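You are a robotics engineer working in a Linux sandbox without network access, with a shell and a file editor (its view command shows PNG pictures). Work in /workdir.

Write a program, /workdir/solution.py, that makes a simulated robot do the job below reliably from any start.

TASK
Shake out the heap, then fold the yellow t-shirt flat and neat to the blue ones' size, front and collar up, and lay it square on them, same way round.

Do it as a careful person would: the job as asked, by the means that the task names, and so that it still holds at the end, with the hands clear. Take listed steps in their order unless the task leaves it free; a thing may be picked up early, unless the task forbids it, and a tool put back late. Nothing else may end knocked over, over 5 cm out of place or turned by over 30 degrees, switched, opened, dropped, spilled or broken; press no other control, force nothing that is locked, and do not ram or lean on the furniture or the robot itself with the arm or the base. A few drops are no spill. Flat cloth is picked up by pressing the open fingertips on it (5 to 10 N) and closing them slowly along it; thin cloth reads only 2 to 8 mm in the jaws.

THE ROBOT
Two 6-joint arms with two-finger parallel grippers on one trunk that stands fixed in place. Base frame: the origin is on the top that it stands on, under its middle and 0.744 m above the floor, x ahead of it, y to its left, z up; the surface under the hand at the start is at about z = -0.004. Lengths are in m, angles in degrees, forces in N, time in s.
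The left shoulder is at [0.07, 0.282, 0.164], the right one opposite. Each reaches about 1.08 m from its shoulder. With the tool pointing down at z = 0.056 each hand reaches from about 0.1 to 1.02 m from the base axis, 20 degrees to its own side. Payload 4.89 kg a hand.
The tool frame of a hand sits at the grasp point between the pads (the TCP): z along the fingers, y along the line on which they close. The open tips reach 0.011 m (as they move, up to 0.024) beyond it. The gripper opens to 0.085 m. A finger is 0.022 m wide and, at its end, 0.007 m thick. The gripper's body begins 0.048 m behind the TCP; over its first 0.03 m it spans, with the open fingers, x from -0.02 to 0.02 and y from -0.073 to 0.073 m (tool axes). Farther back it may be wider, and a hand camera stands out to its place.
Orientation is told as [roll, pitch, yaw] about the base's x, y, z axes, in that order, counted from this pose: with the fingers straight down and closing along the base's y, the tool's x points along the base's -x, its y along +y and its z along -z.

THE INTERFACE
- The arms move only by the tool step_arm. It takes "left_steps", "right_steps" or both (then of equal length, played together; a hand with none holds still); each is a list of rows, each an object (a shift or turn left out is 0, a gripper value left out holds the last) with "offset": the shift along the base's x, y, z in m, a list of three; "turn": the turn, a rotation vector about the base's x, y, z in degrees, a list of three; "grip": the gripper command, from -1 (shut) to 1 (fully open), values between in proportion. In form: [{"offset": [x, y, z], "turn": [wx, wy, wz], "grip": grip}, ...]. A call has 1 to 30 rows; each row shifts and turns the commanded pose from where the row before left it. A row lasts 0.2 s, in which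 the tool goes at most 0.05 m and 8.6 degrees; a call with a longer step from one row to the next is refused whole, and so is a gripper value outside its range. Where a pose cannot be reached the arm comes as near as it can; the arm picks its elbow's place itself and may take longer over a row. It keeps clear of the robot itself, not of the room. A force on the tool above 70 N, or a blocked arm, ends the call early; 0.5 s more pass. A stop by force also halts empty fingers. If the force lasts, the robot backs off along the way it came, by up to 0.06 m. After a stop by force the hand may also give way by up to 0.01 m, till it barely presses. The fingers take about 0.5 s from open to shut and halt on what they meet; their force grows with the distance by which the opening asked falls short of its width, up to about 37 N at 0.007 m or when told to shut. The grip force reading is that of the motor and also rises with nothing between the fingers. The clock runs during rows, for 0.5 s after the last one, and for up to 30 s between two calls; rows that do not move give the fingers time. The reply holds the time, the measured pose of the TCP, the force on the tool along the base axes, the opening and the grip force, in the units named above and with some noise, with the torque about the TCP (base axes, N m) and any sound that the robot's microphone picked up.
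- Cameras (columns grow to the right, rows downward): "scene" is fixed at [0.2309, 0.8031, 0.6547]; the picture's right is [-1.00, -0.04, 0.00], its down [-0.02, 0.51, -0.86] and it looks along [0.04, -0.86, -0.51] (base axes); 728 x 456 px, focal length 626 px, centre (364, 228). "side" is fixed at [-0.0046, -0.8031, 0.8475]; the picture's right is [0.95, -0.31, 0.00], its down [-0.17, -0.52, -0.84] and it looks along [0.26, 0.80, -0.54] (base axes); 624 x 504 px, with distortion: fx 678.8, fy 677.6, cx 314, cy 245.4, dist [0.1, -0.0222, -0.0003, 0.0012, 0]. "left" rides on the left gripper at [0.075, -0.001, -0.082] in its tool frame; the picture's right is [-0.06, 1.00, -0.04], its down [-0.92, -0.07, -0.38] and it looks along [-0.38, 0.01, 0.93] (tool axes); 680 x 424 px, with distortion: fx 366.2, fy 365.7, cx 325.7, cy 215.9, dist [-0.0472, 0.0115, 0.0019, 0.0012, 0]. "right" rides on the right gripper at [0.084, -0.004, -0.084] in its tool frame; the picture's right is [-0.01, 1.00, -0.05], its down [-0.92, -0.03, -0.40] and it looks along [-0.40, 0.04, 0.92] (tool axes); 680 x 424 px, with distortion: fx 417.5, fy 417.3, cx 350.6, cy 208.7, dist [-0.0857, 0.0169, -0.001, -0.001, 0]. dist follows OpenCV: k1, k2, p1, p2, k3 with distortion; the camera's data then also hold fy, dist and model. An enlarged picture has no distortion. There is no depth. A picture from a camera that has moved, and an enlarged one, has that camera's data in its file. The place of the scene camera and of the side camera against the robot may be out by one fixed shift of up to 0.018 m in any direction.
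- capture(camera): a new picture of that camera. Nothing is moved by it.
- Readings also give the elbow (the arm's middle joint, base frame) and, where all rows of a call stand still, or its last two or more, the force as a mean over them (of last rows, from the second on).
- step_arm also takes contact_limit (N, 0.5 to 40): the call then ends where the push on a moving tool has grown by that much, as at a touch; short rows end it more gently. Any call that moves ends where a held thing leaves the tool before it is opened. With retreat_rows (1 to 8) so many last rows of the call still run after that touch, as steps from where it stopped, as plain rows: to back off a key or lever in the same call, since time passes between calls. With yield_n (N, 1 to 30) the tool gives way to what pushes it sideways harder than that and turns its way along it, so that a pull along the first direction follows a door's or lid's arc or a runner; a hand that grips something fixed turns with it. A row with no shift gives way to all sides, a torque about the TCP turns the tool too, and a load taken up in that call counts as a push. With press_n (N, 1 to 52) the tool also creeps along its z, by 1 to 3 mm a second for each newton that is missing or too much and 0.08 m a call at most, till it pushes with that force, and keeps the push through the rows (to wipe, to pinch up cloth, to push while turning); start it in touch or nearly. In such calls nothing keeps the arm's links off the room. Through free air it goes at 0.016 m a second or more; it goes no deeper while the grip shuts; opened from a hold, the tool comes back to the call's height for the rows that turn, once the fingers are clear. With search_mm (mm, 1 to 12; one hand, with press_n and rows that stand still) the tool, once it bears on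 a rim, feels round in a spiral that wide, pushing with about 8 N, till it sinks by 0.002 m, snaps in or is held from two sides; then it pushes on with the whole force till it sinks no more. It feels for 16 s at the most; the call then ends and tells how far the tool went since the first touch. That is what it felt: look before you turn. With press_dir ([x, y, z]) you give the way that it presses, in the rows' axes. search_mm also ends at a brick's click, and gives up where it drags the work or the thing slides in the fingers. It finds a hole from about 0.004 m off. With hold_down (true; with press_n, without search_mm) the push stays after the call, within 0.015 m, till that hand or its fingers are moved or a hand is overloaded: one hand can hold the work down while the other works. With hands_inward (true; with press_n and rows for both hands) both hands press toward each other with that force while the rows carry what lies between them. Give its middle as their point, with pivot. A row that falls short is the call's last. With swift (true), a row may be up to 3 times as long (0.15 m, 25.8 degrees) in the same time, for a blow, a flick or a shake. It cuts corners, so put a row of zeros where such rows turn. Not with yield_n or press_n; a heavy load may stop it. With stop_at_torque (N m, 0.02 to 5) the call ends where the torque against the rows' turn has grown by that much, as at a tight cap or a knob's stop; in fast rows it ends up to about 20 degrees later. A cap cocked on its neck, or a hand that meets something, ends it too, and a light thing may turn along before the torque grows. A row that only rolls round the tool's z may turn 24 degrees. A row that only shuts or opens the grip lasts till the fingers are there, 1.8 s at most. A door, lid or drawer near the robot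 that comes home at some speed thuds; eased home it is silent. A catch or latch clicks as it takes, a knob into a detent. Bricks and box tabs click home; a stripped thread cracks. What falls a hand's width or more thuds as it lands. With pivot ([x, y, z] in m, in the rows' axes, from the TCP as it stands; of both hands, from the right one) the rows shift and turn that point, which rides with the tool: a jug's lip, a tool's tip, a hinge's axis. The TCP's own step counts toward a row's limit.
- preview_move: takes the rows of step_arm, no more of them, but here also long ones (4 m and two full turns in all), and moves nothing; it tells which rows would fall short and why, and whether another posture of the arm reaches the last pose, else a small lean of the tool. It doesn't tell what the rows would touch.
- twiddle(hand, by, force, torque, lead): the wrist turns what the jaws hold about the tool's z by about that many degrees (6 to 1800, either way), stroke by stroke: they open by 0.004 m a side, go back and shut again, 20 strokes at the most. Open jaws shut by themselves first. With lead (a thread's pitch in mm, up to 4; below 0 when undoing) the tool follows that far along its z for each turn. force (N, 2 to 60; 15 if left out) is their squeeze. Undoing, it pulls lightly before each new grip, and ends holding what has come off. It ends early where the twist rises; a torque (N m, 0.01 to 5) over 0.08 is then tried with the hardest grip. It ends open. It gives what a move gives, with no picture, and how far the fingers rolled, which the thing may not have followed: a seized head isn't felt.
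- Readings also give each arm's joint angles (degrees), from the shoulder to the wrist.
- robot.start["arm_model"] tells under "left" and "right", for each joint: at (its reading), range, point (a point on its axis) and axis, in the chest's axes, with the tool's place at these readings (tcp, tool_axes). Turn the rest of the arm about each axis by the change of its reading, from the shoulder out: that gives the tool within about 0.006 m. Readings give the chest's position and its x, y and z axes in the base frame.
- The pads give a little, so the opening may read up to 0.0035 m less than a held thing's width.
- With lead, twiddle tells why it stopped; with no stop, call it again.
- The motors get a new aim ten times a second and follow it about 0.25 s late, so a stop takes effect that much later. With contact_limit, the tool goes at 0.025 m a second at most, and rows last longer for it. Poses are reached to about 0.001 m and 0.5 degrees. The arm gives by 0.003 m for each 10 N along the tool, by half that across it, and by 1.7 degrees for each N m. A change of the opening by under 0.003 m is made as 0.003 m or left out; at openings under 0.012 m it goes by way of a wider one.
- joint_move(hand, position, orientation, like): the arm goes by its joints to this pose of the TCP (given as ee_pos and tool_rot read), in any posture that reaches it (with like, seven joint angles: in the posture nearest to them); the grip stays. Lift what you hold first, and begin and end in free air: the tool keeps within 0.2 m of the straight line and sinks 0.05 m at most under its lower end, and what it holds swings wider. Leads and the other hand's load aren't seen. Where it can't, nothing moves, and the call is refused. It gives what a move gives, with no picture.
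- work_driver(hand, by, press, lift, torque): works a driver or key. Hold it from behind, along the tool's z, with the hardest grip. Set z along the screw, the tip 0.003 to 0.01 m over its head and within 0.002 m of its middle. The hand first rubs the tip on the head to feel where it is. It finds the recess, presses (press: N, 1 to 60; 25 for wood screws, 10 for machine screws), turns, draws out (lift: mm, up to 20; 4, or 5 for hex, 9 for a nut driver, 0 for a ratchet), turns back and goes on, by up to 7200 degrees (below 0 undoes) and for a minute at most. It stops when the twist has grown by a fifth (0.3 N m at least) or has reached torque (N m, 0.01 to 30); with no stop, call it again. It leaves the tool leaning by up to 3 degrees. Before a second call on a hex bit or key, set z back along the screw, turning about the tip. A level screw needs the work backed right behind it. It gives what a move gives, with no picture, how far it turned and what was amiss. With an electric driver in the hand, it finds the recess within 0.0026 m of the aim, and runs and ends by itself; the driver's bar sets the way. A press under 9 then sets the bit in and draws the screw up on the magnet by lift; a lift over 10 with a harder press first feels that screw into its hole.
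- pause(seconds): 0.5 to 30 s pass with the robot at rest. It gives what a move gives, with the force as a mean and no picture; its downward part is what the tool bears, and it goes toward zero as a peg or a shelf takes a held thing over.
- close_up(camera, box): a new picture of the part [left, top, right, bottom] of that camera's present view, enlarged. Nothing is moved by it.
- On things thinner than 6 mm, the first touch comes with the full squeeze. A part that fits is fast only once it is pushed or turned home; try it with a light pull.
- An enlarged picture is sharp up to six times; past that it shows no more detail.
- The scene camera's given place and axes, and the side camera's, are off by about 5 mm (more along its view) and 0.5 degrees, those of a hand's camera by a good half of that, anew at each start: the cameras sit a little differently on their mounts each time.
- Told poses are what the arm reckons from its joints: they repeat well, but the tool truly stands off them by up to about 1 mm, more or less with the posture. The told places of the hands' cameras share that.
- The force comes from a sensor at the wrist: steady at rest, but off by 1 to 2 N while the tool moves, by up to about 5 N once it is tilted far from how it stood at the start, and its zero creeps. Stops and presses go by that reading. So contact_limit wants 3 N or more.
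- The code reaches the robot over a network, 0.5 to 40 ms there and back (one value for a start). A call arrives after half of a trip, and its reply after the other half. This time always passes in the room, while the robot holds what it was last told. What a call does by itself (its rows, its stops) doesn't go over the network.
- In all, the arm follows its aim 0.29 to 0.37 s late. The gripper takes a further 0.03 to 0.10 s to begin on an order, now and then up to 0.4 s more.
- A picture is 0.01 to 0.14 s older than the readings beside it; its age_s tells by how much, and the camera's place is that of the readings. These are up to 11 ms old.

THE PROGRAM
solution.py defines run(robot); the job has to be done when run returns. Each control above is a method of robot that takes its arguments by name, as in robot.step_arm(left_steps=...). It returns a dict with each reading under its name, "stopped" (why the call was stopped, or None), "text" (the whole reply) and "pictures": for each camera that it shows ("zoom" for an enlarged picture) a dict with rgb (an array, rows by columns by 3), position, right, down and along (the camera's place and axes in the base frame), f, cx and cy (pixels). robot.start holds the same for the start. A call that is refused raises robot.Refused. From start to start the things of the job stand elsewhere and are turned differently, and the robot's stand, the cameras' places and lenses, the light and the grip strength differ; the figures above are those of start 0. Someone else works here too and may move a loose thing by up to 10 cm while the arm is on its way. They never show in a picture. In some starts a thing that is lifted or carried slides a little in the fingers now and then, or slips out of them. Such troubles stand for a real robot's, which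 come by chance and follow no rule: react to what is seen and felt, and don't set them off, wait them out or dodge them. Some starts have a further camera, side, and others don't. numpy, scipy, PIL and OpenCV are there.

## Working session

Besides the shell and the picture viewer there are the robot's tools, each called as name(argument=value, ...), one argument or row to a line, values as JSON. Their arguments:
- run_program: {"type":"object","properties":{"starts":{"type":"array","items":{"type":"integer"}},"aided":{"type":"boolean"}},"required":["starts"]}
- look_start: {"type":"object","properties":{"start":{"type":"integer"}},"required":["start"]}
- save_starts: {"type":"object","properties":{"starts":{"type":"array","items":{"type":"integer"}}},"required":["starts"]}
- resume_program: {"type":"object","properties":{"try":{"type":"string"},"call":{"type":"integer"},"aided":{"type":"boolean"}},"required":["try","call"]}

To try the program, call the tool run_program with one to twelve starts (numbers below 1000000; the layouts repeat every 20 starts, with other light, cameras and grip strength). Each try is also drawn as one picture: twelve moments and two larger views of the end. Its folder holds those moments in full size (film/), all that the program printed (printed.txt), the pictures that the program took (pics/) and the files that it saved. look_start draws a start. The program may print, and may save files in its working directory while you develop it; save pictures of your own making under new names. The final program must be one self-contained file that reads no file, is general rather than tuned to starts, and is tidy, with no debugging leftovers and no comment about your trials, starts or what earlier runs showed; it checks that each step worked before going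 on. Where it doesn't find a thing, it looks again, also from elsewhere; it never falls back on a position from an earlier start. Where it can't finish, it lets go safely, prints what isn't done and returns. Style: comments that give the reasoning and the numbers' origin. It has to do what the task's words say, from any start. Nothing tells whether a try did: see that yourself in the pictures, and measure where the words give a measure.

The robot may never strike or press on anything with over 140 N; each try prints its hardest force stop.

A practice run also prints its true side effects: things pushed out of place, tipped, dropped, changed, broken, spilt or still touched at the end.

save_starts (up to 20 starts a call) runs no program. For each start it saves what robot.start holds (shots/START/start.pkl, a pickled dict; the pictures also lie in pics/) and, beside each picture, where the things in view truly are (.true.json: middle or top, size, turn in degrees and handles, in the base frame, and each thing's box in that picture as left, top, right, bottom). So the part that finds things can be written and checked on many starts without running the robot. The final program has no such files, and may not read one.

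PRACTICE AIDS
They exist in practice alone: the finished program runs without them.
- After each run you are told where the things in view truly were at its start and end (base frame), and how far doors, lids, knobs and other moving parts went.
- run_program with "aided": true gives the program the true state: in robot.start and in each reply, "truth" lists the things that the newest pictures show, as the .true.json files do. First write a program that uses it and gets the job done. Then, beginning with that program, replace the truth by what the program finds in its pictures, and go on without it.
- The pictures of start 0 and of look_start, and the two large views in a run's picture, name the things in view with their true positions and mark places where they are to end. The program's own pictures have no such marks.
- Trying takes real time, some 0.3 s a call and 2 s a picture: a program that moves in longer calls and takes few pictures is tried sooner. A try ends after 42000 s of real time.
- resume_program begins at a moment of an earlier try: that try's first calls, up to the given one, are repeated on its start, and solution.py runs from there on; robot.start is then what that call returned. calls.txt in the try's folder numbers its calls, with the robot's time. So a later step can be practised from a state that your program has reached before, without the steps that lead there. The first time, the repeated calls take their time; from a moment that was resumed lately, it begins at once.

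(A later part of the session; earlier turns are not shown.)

```bash
cd /workdir && wc -l src/*.py && cat src/00_head.py src/10_geom.py src/20_arm.py src/30_camera.py
```

```text
   19 src/00_head.py
   49 src/10_geom.py
   78 src/20_arm.py
  130 src/30_camera.py
   24 src/40_table.py
   45 src/42_pile.py
   78 src/44_shirt.py
   46 src/45_room.py
   95 src/46_shape.py
  127 src/50_motion.py
  129 src/55_plan.py
   61 src/57_look.py
   76 src/60_hands.py
   96 src/65_tracks.py
   88 src/67_places.py
  103 src/70_eyes.py
  197 src/80_job.py
 1441 total
"""Shake out the yellow t-shirt, fold it to the size of the blue ones and lay it on them."""
import collections
import itertools
import math

import cv2
import numpy as np
from scipy import ndimage, optimize
from scipy.spatial.transform import Rotation

HANDS = ("left", "right")
OTHER = {"left": "right", "right": "left"}
UP = np.array([0.0, 0.0, 1.0])


class Failed(Exception):
    """A step did not work; the caller looks again and decides how to go on."""


# ---------------------------------------------------------------------------- geometry
# A pose is [x, y, z, yaw, lean_x, lean_y]: the tool points down, is turned by yaw about the
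# vertical, and then its wrist leans toward the level vector (lean_x, lean_y), in degrees.
# Poses blend linearly, and the yaw is never wrapped, so the wrist stays inside its range.

def unit(v):
    v = np.asarray(v, float)
    return v / np.maximum(np.linalg.norm(v, axis=-1, keepdims=True), 1e-9)


def perp(v):
    """The level vector v, turned a quarter to the left."""
    return np.stack([-v[..., 1], v[..., 0]], -1)


def heading(v):
    return math.degrees(math.atan2(v[1], v[0]))


def direction(degrees):
    a = np.radians(degrees)
    return np.stack([np.cos(a), np.sin(a)], -1)


def wrap(degrees, period=360.0):
    return (degrees + period / 2) % period - period / 2


def placed(points, origin, along):
    """Base-frame places of points that are given along a direction and to the left of it."""
    return origin + np.asarray(points, float) @ [along, perp(along)]


def pose(xy, z, yaw=0.0, lean=(0.0, 0.0)):
    return np.array([xy[0], xy[1], z, yaw, lean[0], lean[1]], float)


def tool_axes(poses):
    """The tool's x, y and z axes as the columns of a matrix, for each pose."""
    poses = np.asarray(poses, float)
    lean = np.radians(np.linalg.norm(poses[..., 4:], axis=-1, keepdims=True))
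    wrist = np.concatenate([np.sin(lean) * unit(poses[..., 4:]), np.cos(lean)], -1)
    axes = np.zeros((*poses.shape[:-1], 3, 3))
    axes[..., :2, 0], axes[..., :2, 1], axes[..., 2, 2] = -direction(poses[..., 3]), direction(poses[..., 3] + 90), 1
    # Leaning is the same as mirroring in the level plane, and then in the one that leans half as far.
    normal = unit(wrist + UP)[..., None]
    return axes - 2 * normal * (np.swapaxes(normal, -1, -2) @ axes)


# ---------------------------------------------------------------------------- the robot's body
# Link lengths are those of robot.start["arm_model"]; the two arms mirror each other.
SIDE = {"left": 1.0, "right": -1.0}
BASE = {"left": np.array([0.06, 0.42, 0.164]), "right": np.array([0.06, -0.42, 0.164])}
UPPER_ARM, FOREARM, WRIST, HAND_LENGTH = 0.425, 0.392, 0.1, 0.242
INSET_UPPER, INSET_FORE, INSET_WRIST = 0.138, 0.007, 0.134  # links' offsets toward the middle
FULL_OPEN = 0.085

# Each arm is a chain of balls: base, shoulder, upper arm, elbow, forearm, wrist, hand, the
# fingers' links, the camera and the cable box. The radii are the housings' half widths.
BALL_RADII = np.array([0.075, 0.066] + [0.066] * 2 + [0.055] * 5 + [0.062] * 3 + [0.044] * 5
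                      + [0.046] * 6 + [0.043] * 3 + [0.026] * 2 + [0.026, 0.024])
# Its own parts the robot keeps farther apart than that, as preview_move tells: most at the big joints.
KEEP_OUT = BALL_RADII + ([0.03] + [0.04] * 4 + [0.03, 0.022, 0.028] + [0.04] * 4 + [0.016] * 7 + [0.008] * 11)
ROOT, MOVING, FRONT = slice(0, 7), slice(4, None), slice(17, None)
# The camera mast between the arms: foot, bracket, and a pole that leans back by 13 degrees.
MAST = np.array([[0, 0, 0.03], [0.05, 0, 0.1], [-0.01, 0, 0.1], [-0.07, 0, 0.1]]
                + [[-0.23 * (z - 0.1), 0, z] for z in np.arange(0.16, 0.9, 0.06)])
MAST_RADII = np.array([0.055] + [0.036] * 3 + [0.028] * (len(MAST) - 4))


def tip_reach(opening):
    """How far the fingertips stand beyond the TCP: 11 mm open and 24 mm shut, along the arc
    of the fingers' 57 mm links."""
    return math.sqrt(0.0571 ** 2 - (opening / 2 - 0.0054) ** 2) - 0.0324


def arm_balls(hand, poses):
    """Inverse kinematics, elbow up. Gives the balls' centres for each pose, and the slack to the
    arm's reach and joint ranges in m (2 mm count for a degree); below 0 it can't be reached."""
    poses = np.atleast_2d(poses)
    tcp, (tool_x, tool_y, tool_z) = poses[:, :3], np.moveaxis(tool_axes(poses), -1, 0)
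    base, side = BASE[hand] + 0 * tcp, SIDE[hand]
    wrist3 = tcp - HAND_LENGTH * tool_z
    away = (wrist3 - base).T
    radius = np.maximum(np.hypot(away[0], away[1]), INSET_WRIST)
    swing = np.arctan2(away[1], away[0]) + side * np.arcsin(INSET_WRIST / radius)
    ahead = np.stack([np.cos(swing), np.sin(swing), 0 * swing], 1)
    inward = side * ahead[:, [1, 0, 2]] * [1, -1, 0]
    wrist_axis = side * unit(np.cross(inward, tool_z))
    wrist2 = wrist3 - WRIST * wrist_axis
    out, up = np.vecdot(wrist2 - base, ahead), wrist2[:, 2] - base[:, 2]
    span = np.hypot(out, up)
    cosine = (UPPER_ARM ** 2 + span ** 2 - FOREARM ** 2) / (2 * UPPER_ARM * span)
    lift = (np.arctan2(out, up) - np.arccos(np.clip(cosine, -1, 1)))[:, None]
    elbow = base + UPPER_ARM * (np.sin(lift) * ahead + np.cos(lift) * UP)
    wrist1 = wrist2 - INSET_WRIST * inward
    roll = np.degrees(np.arctan2(-np.vecdot(tool_y, wrist_axis), -np.vecdot(tool_x, wrist_axis)))
    plain_roll = poses[:, 3] - np.degrees(swing)
    roll = plain_roll + wrap(roll - plain_roll)
    slack = np.min([0.805 - span, span - 0.15, radius - 0.16, (172 - np.abs(roll)) * 0.002,
                    (0.9 - np.abs(np.vecdot(tool_z, inward))) * 0.2], axis=0)
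    # Each row of balls: where it starts, its direction, and how far along that they lie.
    rows = [(base, UP + 0 * tcp, [-0.11, 0]), (base, inward, [0.08, 0.145]),
            (base + INSET_UPPER * inward, elbow - base, np.arange(1, 6) / 6), (elbow, inward, [0.145, 0.08, 0.02]),
            (elbow + INSET_FORE * inward, wrist1 - elbow, np.arange(1, 6) / 6), (wrist1, inward, [-0.01, 0.06]),
            (wrist2, wrist_axis, [-0.015, 0.04]), (wrist3, tool_z, [-0.015, 0.035, 0.08, 0.12, 0.16]),
            (tcp - 0.05 * tool_z, tool_y, [-0.04, 0.04]),
            (tcp - 0.098 * tool_z, tool_x, [0.086]), (tcp - 0.11 * tool_z, tool_x, [-0.045])]
    balls = np.concatenate([start + np.reshape(steps, (-1, 1, 1)) * along for start, along, steps in rows])
    return balls.swapaxes(0, 1), slack


def ball_gap(a, a_radii, b, b_radii):
    """The smallest gap between two sets of balls, for each pose. For a distance d and summed radii
    r it takes (d * d - r * r) / 2r, which is one matrix product, and is true for small gaps."""
    one, other = np.ones((*a.shape[:-1], 6), np.float32), np.ones((*b.shape[:-1], 6), np.float32)
    one[..., :3], one[..., 3], one[..., 4] = a, a_radii, np.vecdot(a, a) - a_radii ** 2
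    other[..., :3], other[..., 3], other[..., 5] = -2 * b, -2 * b_radii, np.vecdot(b, b) - b_radii ** 2
    gaps = one @ np.ascontiguousarray(np.swapaxes(other, -1, -2))
    gaps *= np.float32(0.5 / (a_radii[:, None] + b_radii))
    return gaps.min((-1, -2))


def arms_gap(one, other):
    return ball_gap(one, KEEP_OUT, other, KEEP_OUT)


# ---------------------------------------------------------------------------- pictures
# Pictures are redrawn as maps of a level plane: rows run along x and columns along y.
CELL = 0.002
MAP_ORIGIN = np.array([-0.3, -0.95])
MAP_XY = np.stack(np.meshgrid(np.arange(650), np.arange(950), indexing="ij"), -1) * CELL + MAP_ORIGIN
MAP_XY = MAP_XY.astype(np.float32)


def to_cells(xy):
    """Base-frame points as (column, row) of a map, the order that OpenCV draws in."""
    return ((np.asarray(xy) - MAP_ORIGIN) / CELL)[..., ::-1]


def from_cells(cells):
    return np.asarray(cells, float)[..., ::-1] * CELL + MAP_ORIGIN


def sample(image, xy):
    cells = to_cells(xy)
    return ndimage.map_coordinates(image, [np.atleast_1d(cells[..., 1]), np.atleast_1d(cells[..., 0])],
                                   order=1, mode="nearest", output=float)


def blur(image, cells):
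    return cv2.GaussianBlur(np.asarray(image, np.float32), (0, 0), cells)


def local_mean(values, mask, cells):
    """Round each cell, the mean of the values that lie in the mask."""
    return (blur(values * mask, cells) + 1e-4 * values[mask].mean()) / (blur(mask, cells) + 1e-4)


def grow(mask, cells):
    """The mask widened by so many cells, or narrowed if they are below 0."""
    disc = cv2.getStructuringElement(cv2.MORPH_ELLIPSE, (2 * abs(cells) + 1,) * 2)
    return (cv2.dilate if cells > 0 else cv2.erode)(mask.astype(np.uint8), disc) > 0


def polygon_mask(xy):
    mask = np.zeros(MAP_XY.shape[:2], np.uint8)
    return cv2.fillPoly(mask, [np.round(to_cells(xy)).astype(np.int32)], 1) > 0


def filled(mask):
    contours, _ = cv2.findContours(mask.astype(np.uint8), cv2.RETR_EXTERNAL, cv2.CHAIN_APPROX_SIMPLE)
    return cv2.drawContours(np.zeros(mask.shape, np.uint8), contours, -1, 1, cv2.FILLED) > 0


def largest_part(mask):
    count, labels, stats, _ = cv2.connectedComponentsWithStats(mask.astype(np.uint8))
    return labels == 1 + np.argmax(stats[1:, cv2.CC_STAT_AREA]) if count > 1 else mask


def area_of(mask):
    return mask.sum() * CELL ** 2


def outline(mask):
    contours, _ = cv2.findContours(mask.astype(np.uint8), cv2.RETR_EXTERNAL, cv2.CHAIN_APPROX_NONE)
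    return from_cells(max(contours, key=cv2.contourArea)[:, 0])


def depth_inside(mask):
    """The distance to the mask's rim in m: above 0 inside it and below 0 outside."""
    inner, outer = (cv2.distanceTransform(m.astype(np.uint8), cv2.DIST_L2, 5) for m in (mask, ~mask))
    return (inner - outer) * CELL


def project(picture, points):
    """Pixels of base-frame points, by OpenCV's lens model; far off the picture if out of sight."""
    d = np.asarray(points, np.float32) - np.float32(picture["position"])
    depth = np.maximum(d @ np.float32(picture["along"]), 1e-4)
    x, y = d @ np.float32(picture["right"]) / depth, d @ np.float32(picture["down"]) / depth
    k1, k2, p1, p2, k3 = (float(k) for k in picture.get("dist", [0] * 5))
    r2 = np.minimum(x * x + y * y, 2.0)
    scale = 1 + r2 * (k1 + r2 * (k2 + r2 * k3)) + 2 * np.clip(p1 * y + p2 * x, -0.1, 0.1)
    return np.stack([picture["cx"] + picture["f"] * (x * scale + p2 * r2),
                     picture["cy"] + picture.get("fy", picture["f"]) * (y * scale + p1 * r2)], -1)


def covered(picture, bodies):
    """The pixels that convex bodies cover, each given by its corners."""
    hidden = np.zeros(picture["rgb"].shape[:2], np.uint8)
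    for pixels in np.clip(project(picture, bodies), -3000, 3000).astype(np.int32):
        cv2.fillConvexPoly(hidden, cv2.convexHull(pixels), 1)
    return hidden > 0


def hidden_by_fingers(picture, tool):
    parts = []
    for side in (-1, 1):
        # Tool-frame corners of a pad and of the link behind it, with 1 to 2 mm to spare.
        pad = [[x, side * y, z] for x in (-0.0125, 0.0125) for y, z in
               ((0.041, 0.0125), (0.051, 0.0125), (0.06, -0.008), (0.062, -0.03), (0.041, -0.03))]
        link = [[x, side * y, z] for x in (-0.018, 0.018) for y, z in
                ((0.041, -0.024), (0.06, -0.022), (0.075, -0.035), (0.075, -0.06), (0.04, -0.06))]
        parts += [pad, link]
    return covered(picture, tool[:3] + np.array(parts) @ tool_axes(tool).T)


def hidden_by_robot(picture, hand, poses):
    """The pixels of a hand camera's picture that the open fingers, the arms or the mast cover."""
    own, other = (arm_balls(h, poses[h])[0][0] for h in (hand, OTHER[hand]))
    centres, radii = np.vstack([MAST, other, own[:12]]), np.concatenate([MAST_RADII, BALL_RADII, BALL_RADII[:12]])
    ahead = (centres - picture["position"]) @ picture["along"] > 1.5 * radii
    spokes = 1.25 * unit([d for d in itertools.product((-1, 0, 1), repeat=3) if any(d)])
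    balls = centres[ahead, None] + radii[ahead, None, None] * spokes
    return covered(picture, balls) | hidden_by_fingers(picture, poses[hand])


class View:
    """A hand camera's picture, redrawn on the level plane at a given height."""

    def __init__(self, picture, hand, poses, height):
        self.picture, self.hand, self.poses = picture, hand, poses
        self.eye = np.array(picture["position"], float)
        points = np.dstack([MAP_XY, np.full(MAP_XY.shape[:2], height, np.float32)])
        pixels = project(picture, points).astype(np.float32)
        free = (~hidden_by_robot(picture, hand, poses)).astype(np.uint8)
        self.seen = grow(cv2.remap(free, pixels, None, cv2.INTER_NEAREST) > 0, -2)
        self.rgb = cv2.remap(picture["rgb"], pixels, None, cv2.INTER_LINEAR, borderMode=cv2.BORDER_REPLICATE)
        self.clipped = blur(self.rgb.max(-1), 1.5) > 248  # overexposed, so without grain or true hue

    def colours(self):
        """Brightness, redness and warmth. They are logarithms, so shade and exposure hardly
        change the last two; the added 10 keeps the grain in dark pixels small."""
        red, green, blue = np.moveaxis(np.log(self.rgb.astype(np.float32) + 10), -1, 0)
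        return np.dstack([(red + green) / 2, red - green, (red + green) / 2 - blue])
```

```bash
cd /workdir && cat src/40_table.py src/42_pile.py src/44_shirt.py src/45_room.py src/46_shape.py
```

```text
# ---------------------------------------------------------------------------- the table

def find_table_edge(views, headings):
    """The straight line where the warm wood ends against the pale wall or floor, with its outward
    normal at one of these headings: (normal, distance from the origin, length seen)."""
    points, slopes = [], []
    for view in views:
        slope = -np.dstack(np.gradient(blur(view.colours()[..., 2], 2.0)))
        size = np.linalg.norm(slope, axis=-1)
        steep = (size > 0.015) & grow(view.seen, -4)  # grain and shadows stay under this
        steep &= np.linalg.norm(MAP_XY - view.eye[:2], axis=-1) < 1.5 * view.eye[2]
        points.append(MAP_XY[steep])
        slopes.append(slope[steep] / np.maximum(size[steep], 0.05)[:, None])
    points, slopes = np.concatenate(points), np.concatenate(slopes)
    best = (None, 0.0, 0.0)
    for normal in direction(np.asarray(headings, float)):
        facing = unit(slopes) @ normal > 0.95
        votes, steps = np.histogram(points[facing] @ normal, 650, (-0.1, 1.2), weights=slopes[facing] @ normal)
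        votes = ndimage.gaussian_filter1d(votes, 1.5) * CELL
        if votes.max() > best[2]:
            best = (normal, steps[votes.argmax()] + 0.001, votes.max())
    return best




# ---------------------------------------------------------------------------- the pile
# A folded shirt as seen from above: its middle, the direction toward its collar, and its size.
Parcel = collections.namedtuple("Parcel", "middle up length width")
PILE_HEIGHT = 0.04  # two folded shirts of 2 cm each


def fit_parcel(mask, up=None):
    """The rectangle round a folded shirt, turned as near to up as it can be, or else lengthwise."""
    rim = outline(mask)
    turns = direction(np.arange(0, 90, 0.5))
    spans = [np.percentile(rim @ axes.T, [4, 96], axis=0) for axes in (turns, perp(turns))]
    best = np.argmin(np.diff(spans[0], axis=0) * np.diff(spans[1], axis=0))
    sides = [turns[best], perp(turns[best]), -turns[best], -perp(turns[best])]
    middle = spans[0][:, best].mean() * sides[0] + spans[1][:, best].mean() * sides[1]
    sizes = [np.ptp(span[:, best]) for span in spans] * 2
    i = np.argmax(sizes if up is None else np.dot(sides, up))
    return Parcel(middle, sides[i], sizes[i], sizes[i - 1])


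def corners_of(parcel, extra=0.0):
    signs = np.array([[1, 1], [1, -1], [-1, -1], [-1, 1]])
    return placed(signs * [parcel.length / 2 + extra, parcel.width / 2 + extra], parcel.middle, parcel.up)


def find_blue(view, table):
    """The mask of the blue cloth on the table. Seen from the wood's colour, blue lies beyond grey."""
    hue = blur(view.colours()[..., 1:], 0.8) @ np.float32([1.0, 0.5])
    core = grow((hue < -0.13) & table, -3)
    if not core.any():
        return core
    rim_hue = 0.65 * np.median(hue[core]) + 0.35 * np.median(hue[table])
    return grow(grow((hue < rim_hue) & table & grow(core, 12), -1), 1)


def fit_pile(view, mask):
    """The pile as a Parcel. Its collar is at the end where the seams draw dark lines."""
    pile, light = fit_parcel(mask), view.colours()[..., 0]
    lines = np.maximum(local_mean(light, grow(mask, -4), 3) - blur(light, 0.8), 0) ** 2 * grow(mask, -10)

    def lines_at(up):
        return lines[np.linalg.norm(MAP_XY - pile.middle - pile.length / 2 * up, axis=-1) < 0.065].sum()

    return pile._replace(up=max(pile.up, -pile.up, key=lines_at))


# ---------------------------------------------------------------------------- finding the shirt

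def rough_patch(view, table, grain, warm):
    """The wood may have the shirt's own colour, but it is smooth along its grain, and cloth is mottled.
    Gives the roughest patch on the table, which reaches about 1.5 cm beyond the cloth."""
    bend = blur(np.sqrt(view.rgb[..., :2].mean(-1)), 1.7)  # the root evens out the camera's noise
    for _ in range(2):
        bend = np.dstack(np.gradient(bend)) @ np.float32(grain)
    bend, inner = np.abs(bend - blur(bend, 4)), grow(table, -4)
    bend /= np.percentile(blur(bend, 5)[inner & ~view.clipped], 20)  # now 1 stands for that noise
    rough = (local_mean(np.minimum(bend, 3.5), inner, 3.5) > 1.85) & table
    count, labels = cv2.connectedComponents(grow(grow(filled(grow(grow(rough, 2), -2)), -8), 8).astype(np.uint8))
    # Glare is rough too, but it is pale and lacks the hard edges of folds and hems.
    hard = np.bincount(labels[(labels > 0) & (bend > 8) & warm & inner], minlength=count)
    return (labels == hard.argmax()) & (hard.max() > 100)


def best_region(votes, relief):
    """The region that gathers the most votes for the length of its rim. A cell of rim costs 1, but
    next to nothing where the relief rises steeply inward. Solved by Chambolle and Pock's iteration."""
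    def slopes(image):
        return np.stack([np.roll(image, -1, axis) - image for axis in (0, 1)])

    rise = slopes(relief)
    rise *= 0.96 / np.sqrt(1 + (rise ** 2).sum(0))
    share = ahead = np.float32(votes > 0)
    flow = np.zeros_like(rise)
    for _ in range(500):
        flow += 0.25 * slopes(ahead)
        flow /= np.maximum(1, cv2.magnitude(*flow))
        push = flow - rise
        gain = votes + push[0] - np.roll(push[0], 1, 0) + push[1] - np.roll(push[1], 1, 1)
        share, before = np.clip(share + 0.5 * gain, 0, 1), share
        ahead = 2 * share - before
    return share > 0.5


def cloth_hue(colours, cloth, wood):
    """For each cell, how far its hue lies toward that of the nearby cloth from halfway to that of
    the nearby wood, and how far those two lie apart; both in units of their scatter."""
    cloth = cloth & (np.abs(colours - np.median(colours[cloth], 0))[..., 1:].max(-1) < 0.3)  # not the print
    means = [np.dstack([local_mean(colours[..., i], mask, cells) for i in range(3)])
             for mask, cells in ((cloth, 25), (wood, 10))]
    scatter = np.cov((colours - means[0])[cloth].T) + np.cov((colours - means[1])[wood].T)
    hues = np.vstack([-scatter[0, 1:] / scatter[0, 0], np.eye(2)])  # takes out what goes with the shade
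    hues = hues @ np.linalg.cholesky(np.linalg.inv(hues.T @ scatter @ hues + np.diag([0.005, 0.03]) ** 2))
    here, of_cloth, of_wood = (image @ np.float32(hues) for image in (colours, *means))
    apart = np.linalg.norm(of_cloth - of_wood, axis=-1) + 1e-6
    return np.vecdot(here - (of_cloth + of_wood) / 2, of_cloth - of_wood) / apart, apart


def find_shirt(view, table, grain):
    """The mask of the shirt within the part of the table that is in sight, or None. At its rim the
    hue may change, and the brightness always rises out of a thin shadow."""
    if (grow(table, -4) & ~view.clipped).sum() < 8000:
        return None
    colours = blur(view.colours(), 0.8)
    rough = rough_patch(view, table, grain, colours[..., 2] > 0.55)
    if not rough.any():
        return None
    box = ndimage.find_objects(np.uint8(grow(rough, 16)))[0]
    colours, rough, table, true_hue = colours[box], rough[box], table[box], ~view.clipped[box]
    core, outer = grow(rough, -12), rough
    for _ in range(2):
        core, ring = core & true_hue, grow(outer, 12) & ~outer & table & true_hue
        if core.sum() < 300 or ring.sum() < 300:
            return None
        hue, apart = cloth_hue(colours, core, ring)
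        votes = 0.02 * np.clip(hue * apart, -6, 6) * true_hue + 0.05 * grow(rough, -5) - 0.05 * ~rough
        relief = 50 * colours[..., 0] + 1.5 * np.clip(hue, -apart / 2, apart / 2)
        shirt = best_region(np.float32(np.where(table & grow(rough, 14), votes, -1)), np.float32(relief))
        shirt = largest_part(grow(grow(filled(shirt), -2), 2))
        core, outer = grow(shirt, -6), grow(shirt, 3)
    mask = np.zeros(view.seen.shape, bool)
    mask[box] = shirt
    return mask if area_of(mask) > 0.014 else None  # half of the smallest heap


# ---------------------------------------------------------------------------- the room
# The arms stand on square plates 0.2 m wide, and the camera mast on a round foot between them.
FEET = (np.abs(np.abs(MAP_XY - [0.06, 0]) - [0, 0.42]).max(-1) < 0.104) | (np.linalg.norm(MAP_XY, axis=-1) < 0.055)


class Room:
    """What is known of the surroundings, and how far the arms stay from them."""

    def __init__(self, wall_normal, wall_distance):
        self.wall_normal, self.wall_distance = wall_normal, wall_distance
        self.grain = perp(wall_normal)  # the wood's grain runs along the wall, to the left
        self.left_edge = BASE["left"][:2] @ self.grain + 0.1  # until it is seen: the arm stands on the table
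        self.table_z = 0.0
        self.space = None  # how far each cell lies inside the bare table

    def table(self, beyond_right_arm=0.0):
        """The mask of the table's top. At the back and on the right, it is sure to reach as far as
        the robot's feet stand on it."""
        feet = np.array([BASE["left"][:2], BASE["right"][:2]])
        ahead, left = MAP_XY @ self.wall_normal, MAP_XY @ self.grain
        top = (ahead < self.wall_distance - 0.012) & (ahead > min(*feet @ self.wall_normal, 0) - 0.05)
        return top & (left < self.left_edge - 0.012) & (left > feet[1] @ self.grain - beyond_right_arm)

    def arm_clearance(self, hand, poses):
        """The balls of one arm, and its least gap to the room, the mast, itself or its limits."""
        balls, slack = arm_balls(hand, poses)
        moving, radii = balls[:, MOVING], BALL_RADII[MOVING]
        # A framed board hangs on the wall from about 0.35 m up and stands out by 2 cm.
        wall = self.wall_distance - moving[..., :2] @ self.wall_normal - 0.02 * (moving[..., 2] > 0.3)
        wall = np.minimum(wall, self.left_edge + 0.1 - moving[..., :2] @ self.grain)  # the fridge stands there
        gaps = [slack, (wall - radii).min(1) - 0.005,
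                (moving[..., 2] - radii).min(1) - self.table_z,
                ball_gap(moving, radii, MAST, MAST_RADII) - 0.018,
                ball_gap(balls[:, FRONT], KEEP_OUT[FRONT], balls[:, ROOT], KEEP_OUT[ROOT])]
        return balls, np.min(gaps, axis=0)

    def clearance(self, paths):
        """The least gap at each moment of both hands' paths; a path of one pose holds still."""
        (left, left_gap), (right, right_gap) = (self.arm_clearance(h, paths[h]) for h in HANDS)
        return np.minimum(np.minimum(left_gap, right_gap), arms_gap(left, right))

    def is_free(self, stances, gap=0.0):
        return self.clearance(by_hand(blend(stances, (0.03, 10.0)))).min() >= gap



# ---------------------------------------------------------------------------- the shirt's shape
# One half of the flat shirt's outline, measured down from the back of the neck and out from the
# middle: neck, collar, shoulder, both corners of the cuff, armpit and hem. Its size is fitted.
HALF_OUTLINE = np.array([[0.003, 0.0], [-0.01, 0.05], [0.003, 0.062], [0.028, 0.138], [0.105, 0.25],
                         [0.183, 0.19], [0.163, 0.155], [0.422, 0.155]])
SHOULDER, CUFF, HEM = HALF_OUTLINE[[3, 4, 7]]
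OUTLINE = np.vstack([HALF_OUTLINE * [1, -1], HALF_OUTLINE[:0:-1]])
# down leads from the neck to the hem. gaps tells for each point of RIM how far the cloth's rim
# lies outside it, and matched whether both rims run together there.
Shirt = collections.namedtuple("Shirt", "neck down size gaps matched")


def rim_points(polygon):
    """A point for each centimetre of a polygon's rim, and the outward normals there."""
    closed = np.vstack([polygon, polygon[:1]])
    way = np.r_[0, np.cumsum(np.linalg.norm(np.diff(closed, axis=0), axis=1))]
    points = np.stack([np.interp(np.arange(0.005, way[-1], 0.01), way, values) for values in closed.T], 1)
    turning = np.sign(cv2.contourArea(np.float32(polygon), oriented=True))
    return points, -turning * perp(unit(np.roll(points, -1, 0) - np.roll(points, 1, 0)))


RIM, RIM_NORMALS = rim_points(OUTLINE)


def on_shirt(shirt, points):
    return placed(np.multiply(points, shirt.size), shirt.neck, shirt.down)


def fit_shirt(mask):
    """The flat outline, placed so that it follows as much of the mask's rim as it can. What is
    folded over doesn't match, and is left out. Rim points that face the same way vote for a place."""
    points, normals = rim_points(outline(mask))
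    depth, centre = blur(depth_inside(mask), 1.0), RIM.mean(0)
    guesses = []
    for turn in range(0, 360, 5):
        i, j = np.nonzero(normals @ placed(RIM_NORMALS, 0, direction(turn)).T > 0.95)
        shifts = points[i] - points.mean(0) - placed(RIM - centre, 0, direction(turn))[j]
        votes = blur(np.histogram2d(*shifts.T, 41, [(-0.205, 0.205)] * 2)[0], 1.0)
        peak = np.array(np.unravel_index(votes.argmax(), votes.shape)) * 0.01 - 0.2
        guesses.append([votes.max(), *(points.mean(0) + peak), turn, 1.0])
    guesses = np.array(guesses)
    guesses = guesses[guesses[:, 0] == ndimage.maximum_filter1d(guesses[:, 0], 5, mode="wrap")]

    def rim_for(x):
        return placed((RIM - centre) * x[3], x[:2], direction(x[2]))

    def refined(guess):
        def misses(x):
            return np.append(np.arctan(sample(depth, rim_for(x)) / 0.008), (x[3] - 1) / 0.025)

        x = optimize.least_squares(misses, guess, x_scale=[0.01, 0.01, 3, 0.03], diff_step=1e-4, max_nfev=25).x
        rim, down = rim_for(x), direction(x[2])
        near = np.linalg.norm(rim[:, None] - points, axis=-1) < 0.015
        matched = (near & (placed(RIM_NORMALS, 0, down) @ normals.T > 0.8)).any(1)
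        beyond = (mask & ~polygon_mask(rim)).sum() * CELL ** 2
        shirt = Shirt(placed(-centre * x[3], x[:2], down), down, x[3], sample(depth, rim), matched)
        return 0.01 * matched.sum() - 15 * beyond, shirt

    return max((refined(guess[1:]) for guess in guesses[np.argsort(-guesses[:, 0])[:6]]), key=lambda fit: fit[0])[1]


def worst_gap(shirt, point, radius):
    """How far the rim strays from the outline round this point, on either side of the shirt."""
    return np.abs(shirt.gaps[np.linalg.norm(np.c_[RIM[:, 0], np.abs(RIM[:, 1])] - point, axis=1) < radius]).max()


def print_of(view, mask):
    """The places of the picture on the shirt's front, where it is white or blue."""
    warmth = blur(view.colours()[..., 2], 1.0)
    return MAP_XY[grow((warmth < 0.3 * np.median(warmth[mask])) & grow(mask, -3), -1)]


def front_is_up(view, mask, shirt):
    return (np.linalg.norm(print_of(view, mask) - on_shirt(shirt, [0.11, 0]), axis=1) < 0.06).sum() > 30


def rim_near(mask, point, out, reach=0.04):
    """Where a line through the point leaves the cloth, within the reach on either side of it."""
    line = point + np.arange(-reach, reach, 0.001)[:, None] * out
    inside = sample(mask.astype(np.float32), line) > 0.5
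    if not inside.any():
        raise Failed("the shirt's rim isn't where its shape has it")
    return line[inside][-1]


def tips_of(mask):
    """The corners that stand out from the mask, as (place, outward direction, angle in degrees)."""
    rim, cells = rim_points(outline(mask))[0], MAP_XY[mask]
    near = np.linalg.norm(rim[:, None] - cells, axis=-1) < 0.04
    angles = 360 * near.sum(1) * CELL ** 2 / (math.pi * 0.04 ** 2)
    chosen = np.flatnonzero((angles == ndimage.minimum_filter1d(angles, 7, mode="wrap")) & (angles < 170))
    outs = [unit(rim[i] - cells[near[i]].mean(0)) for i in chosen]
    return [(rim_near(mask, rim[i], out, 0.015), out, angles[i]) for i, out in zip(chosen, outs)]
```

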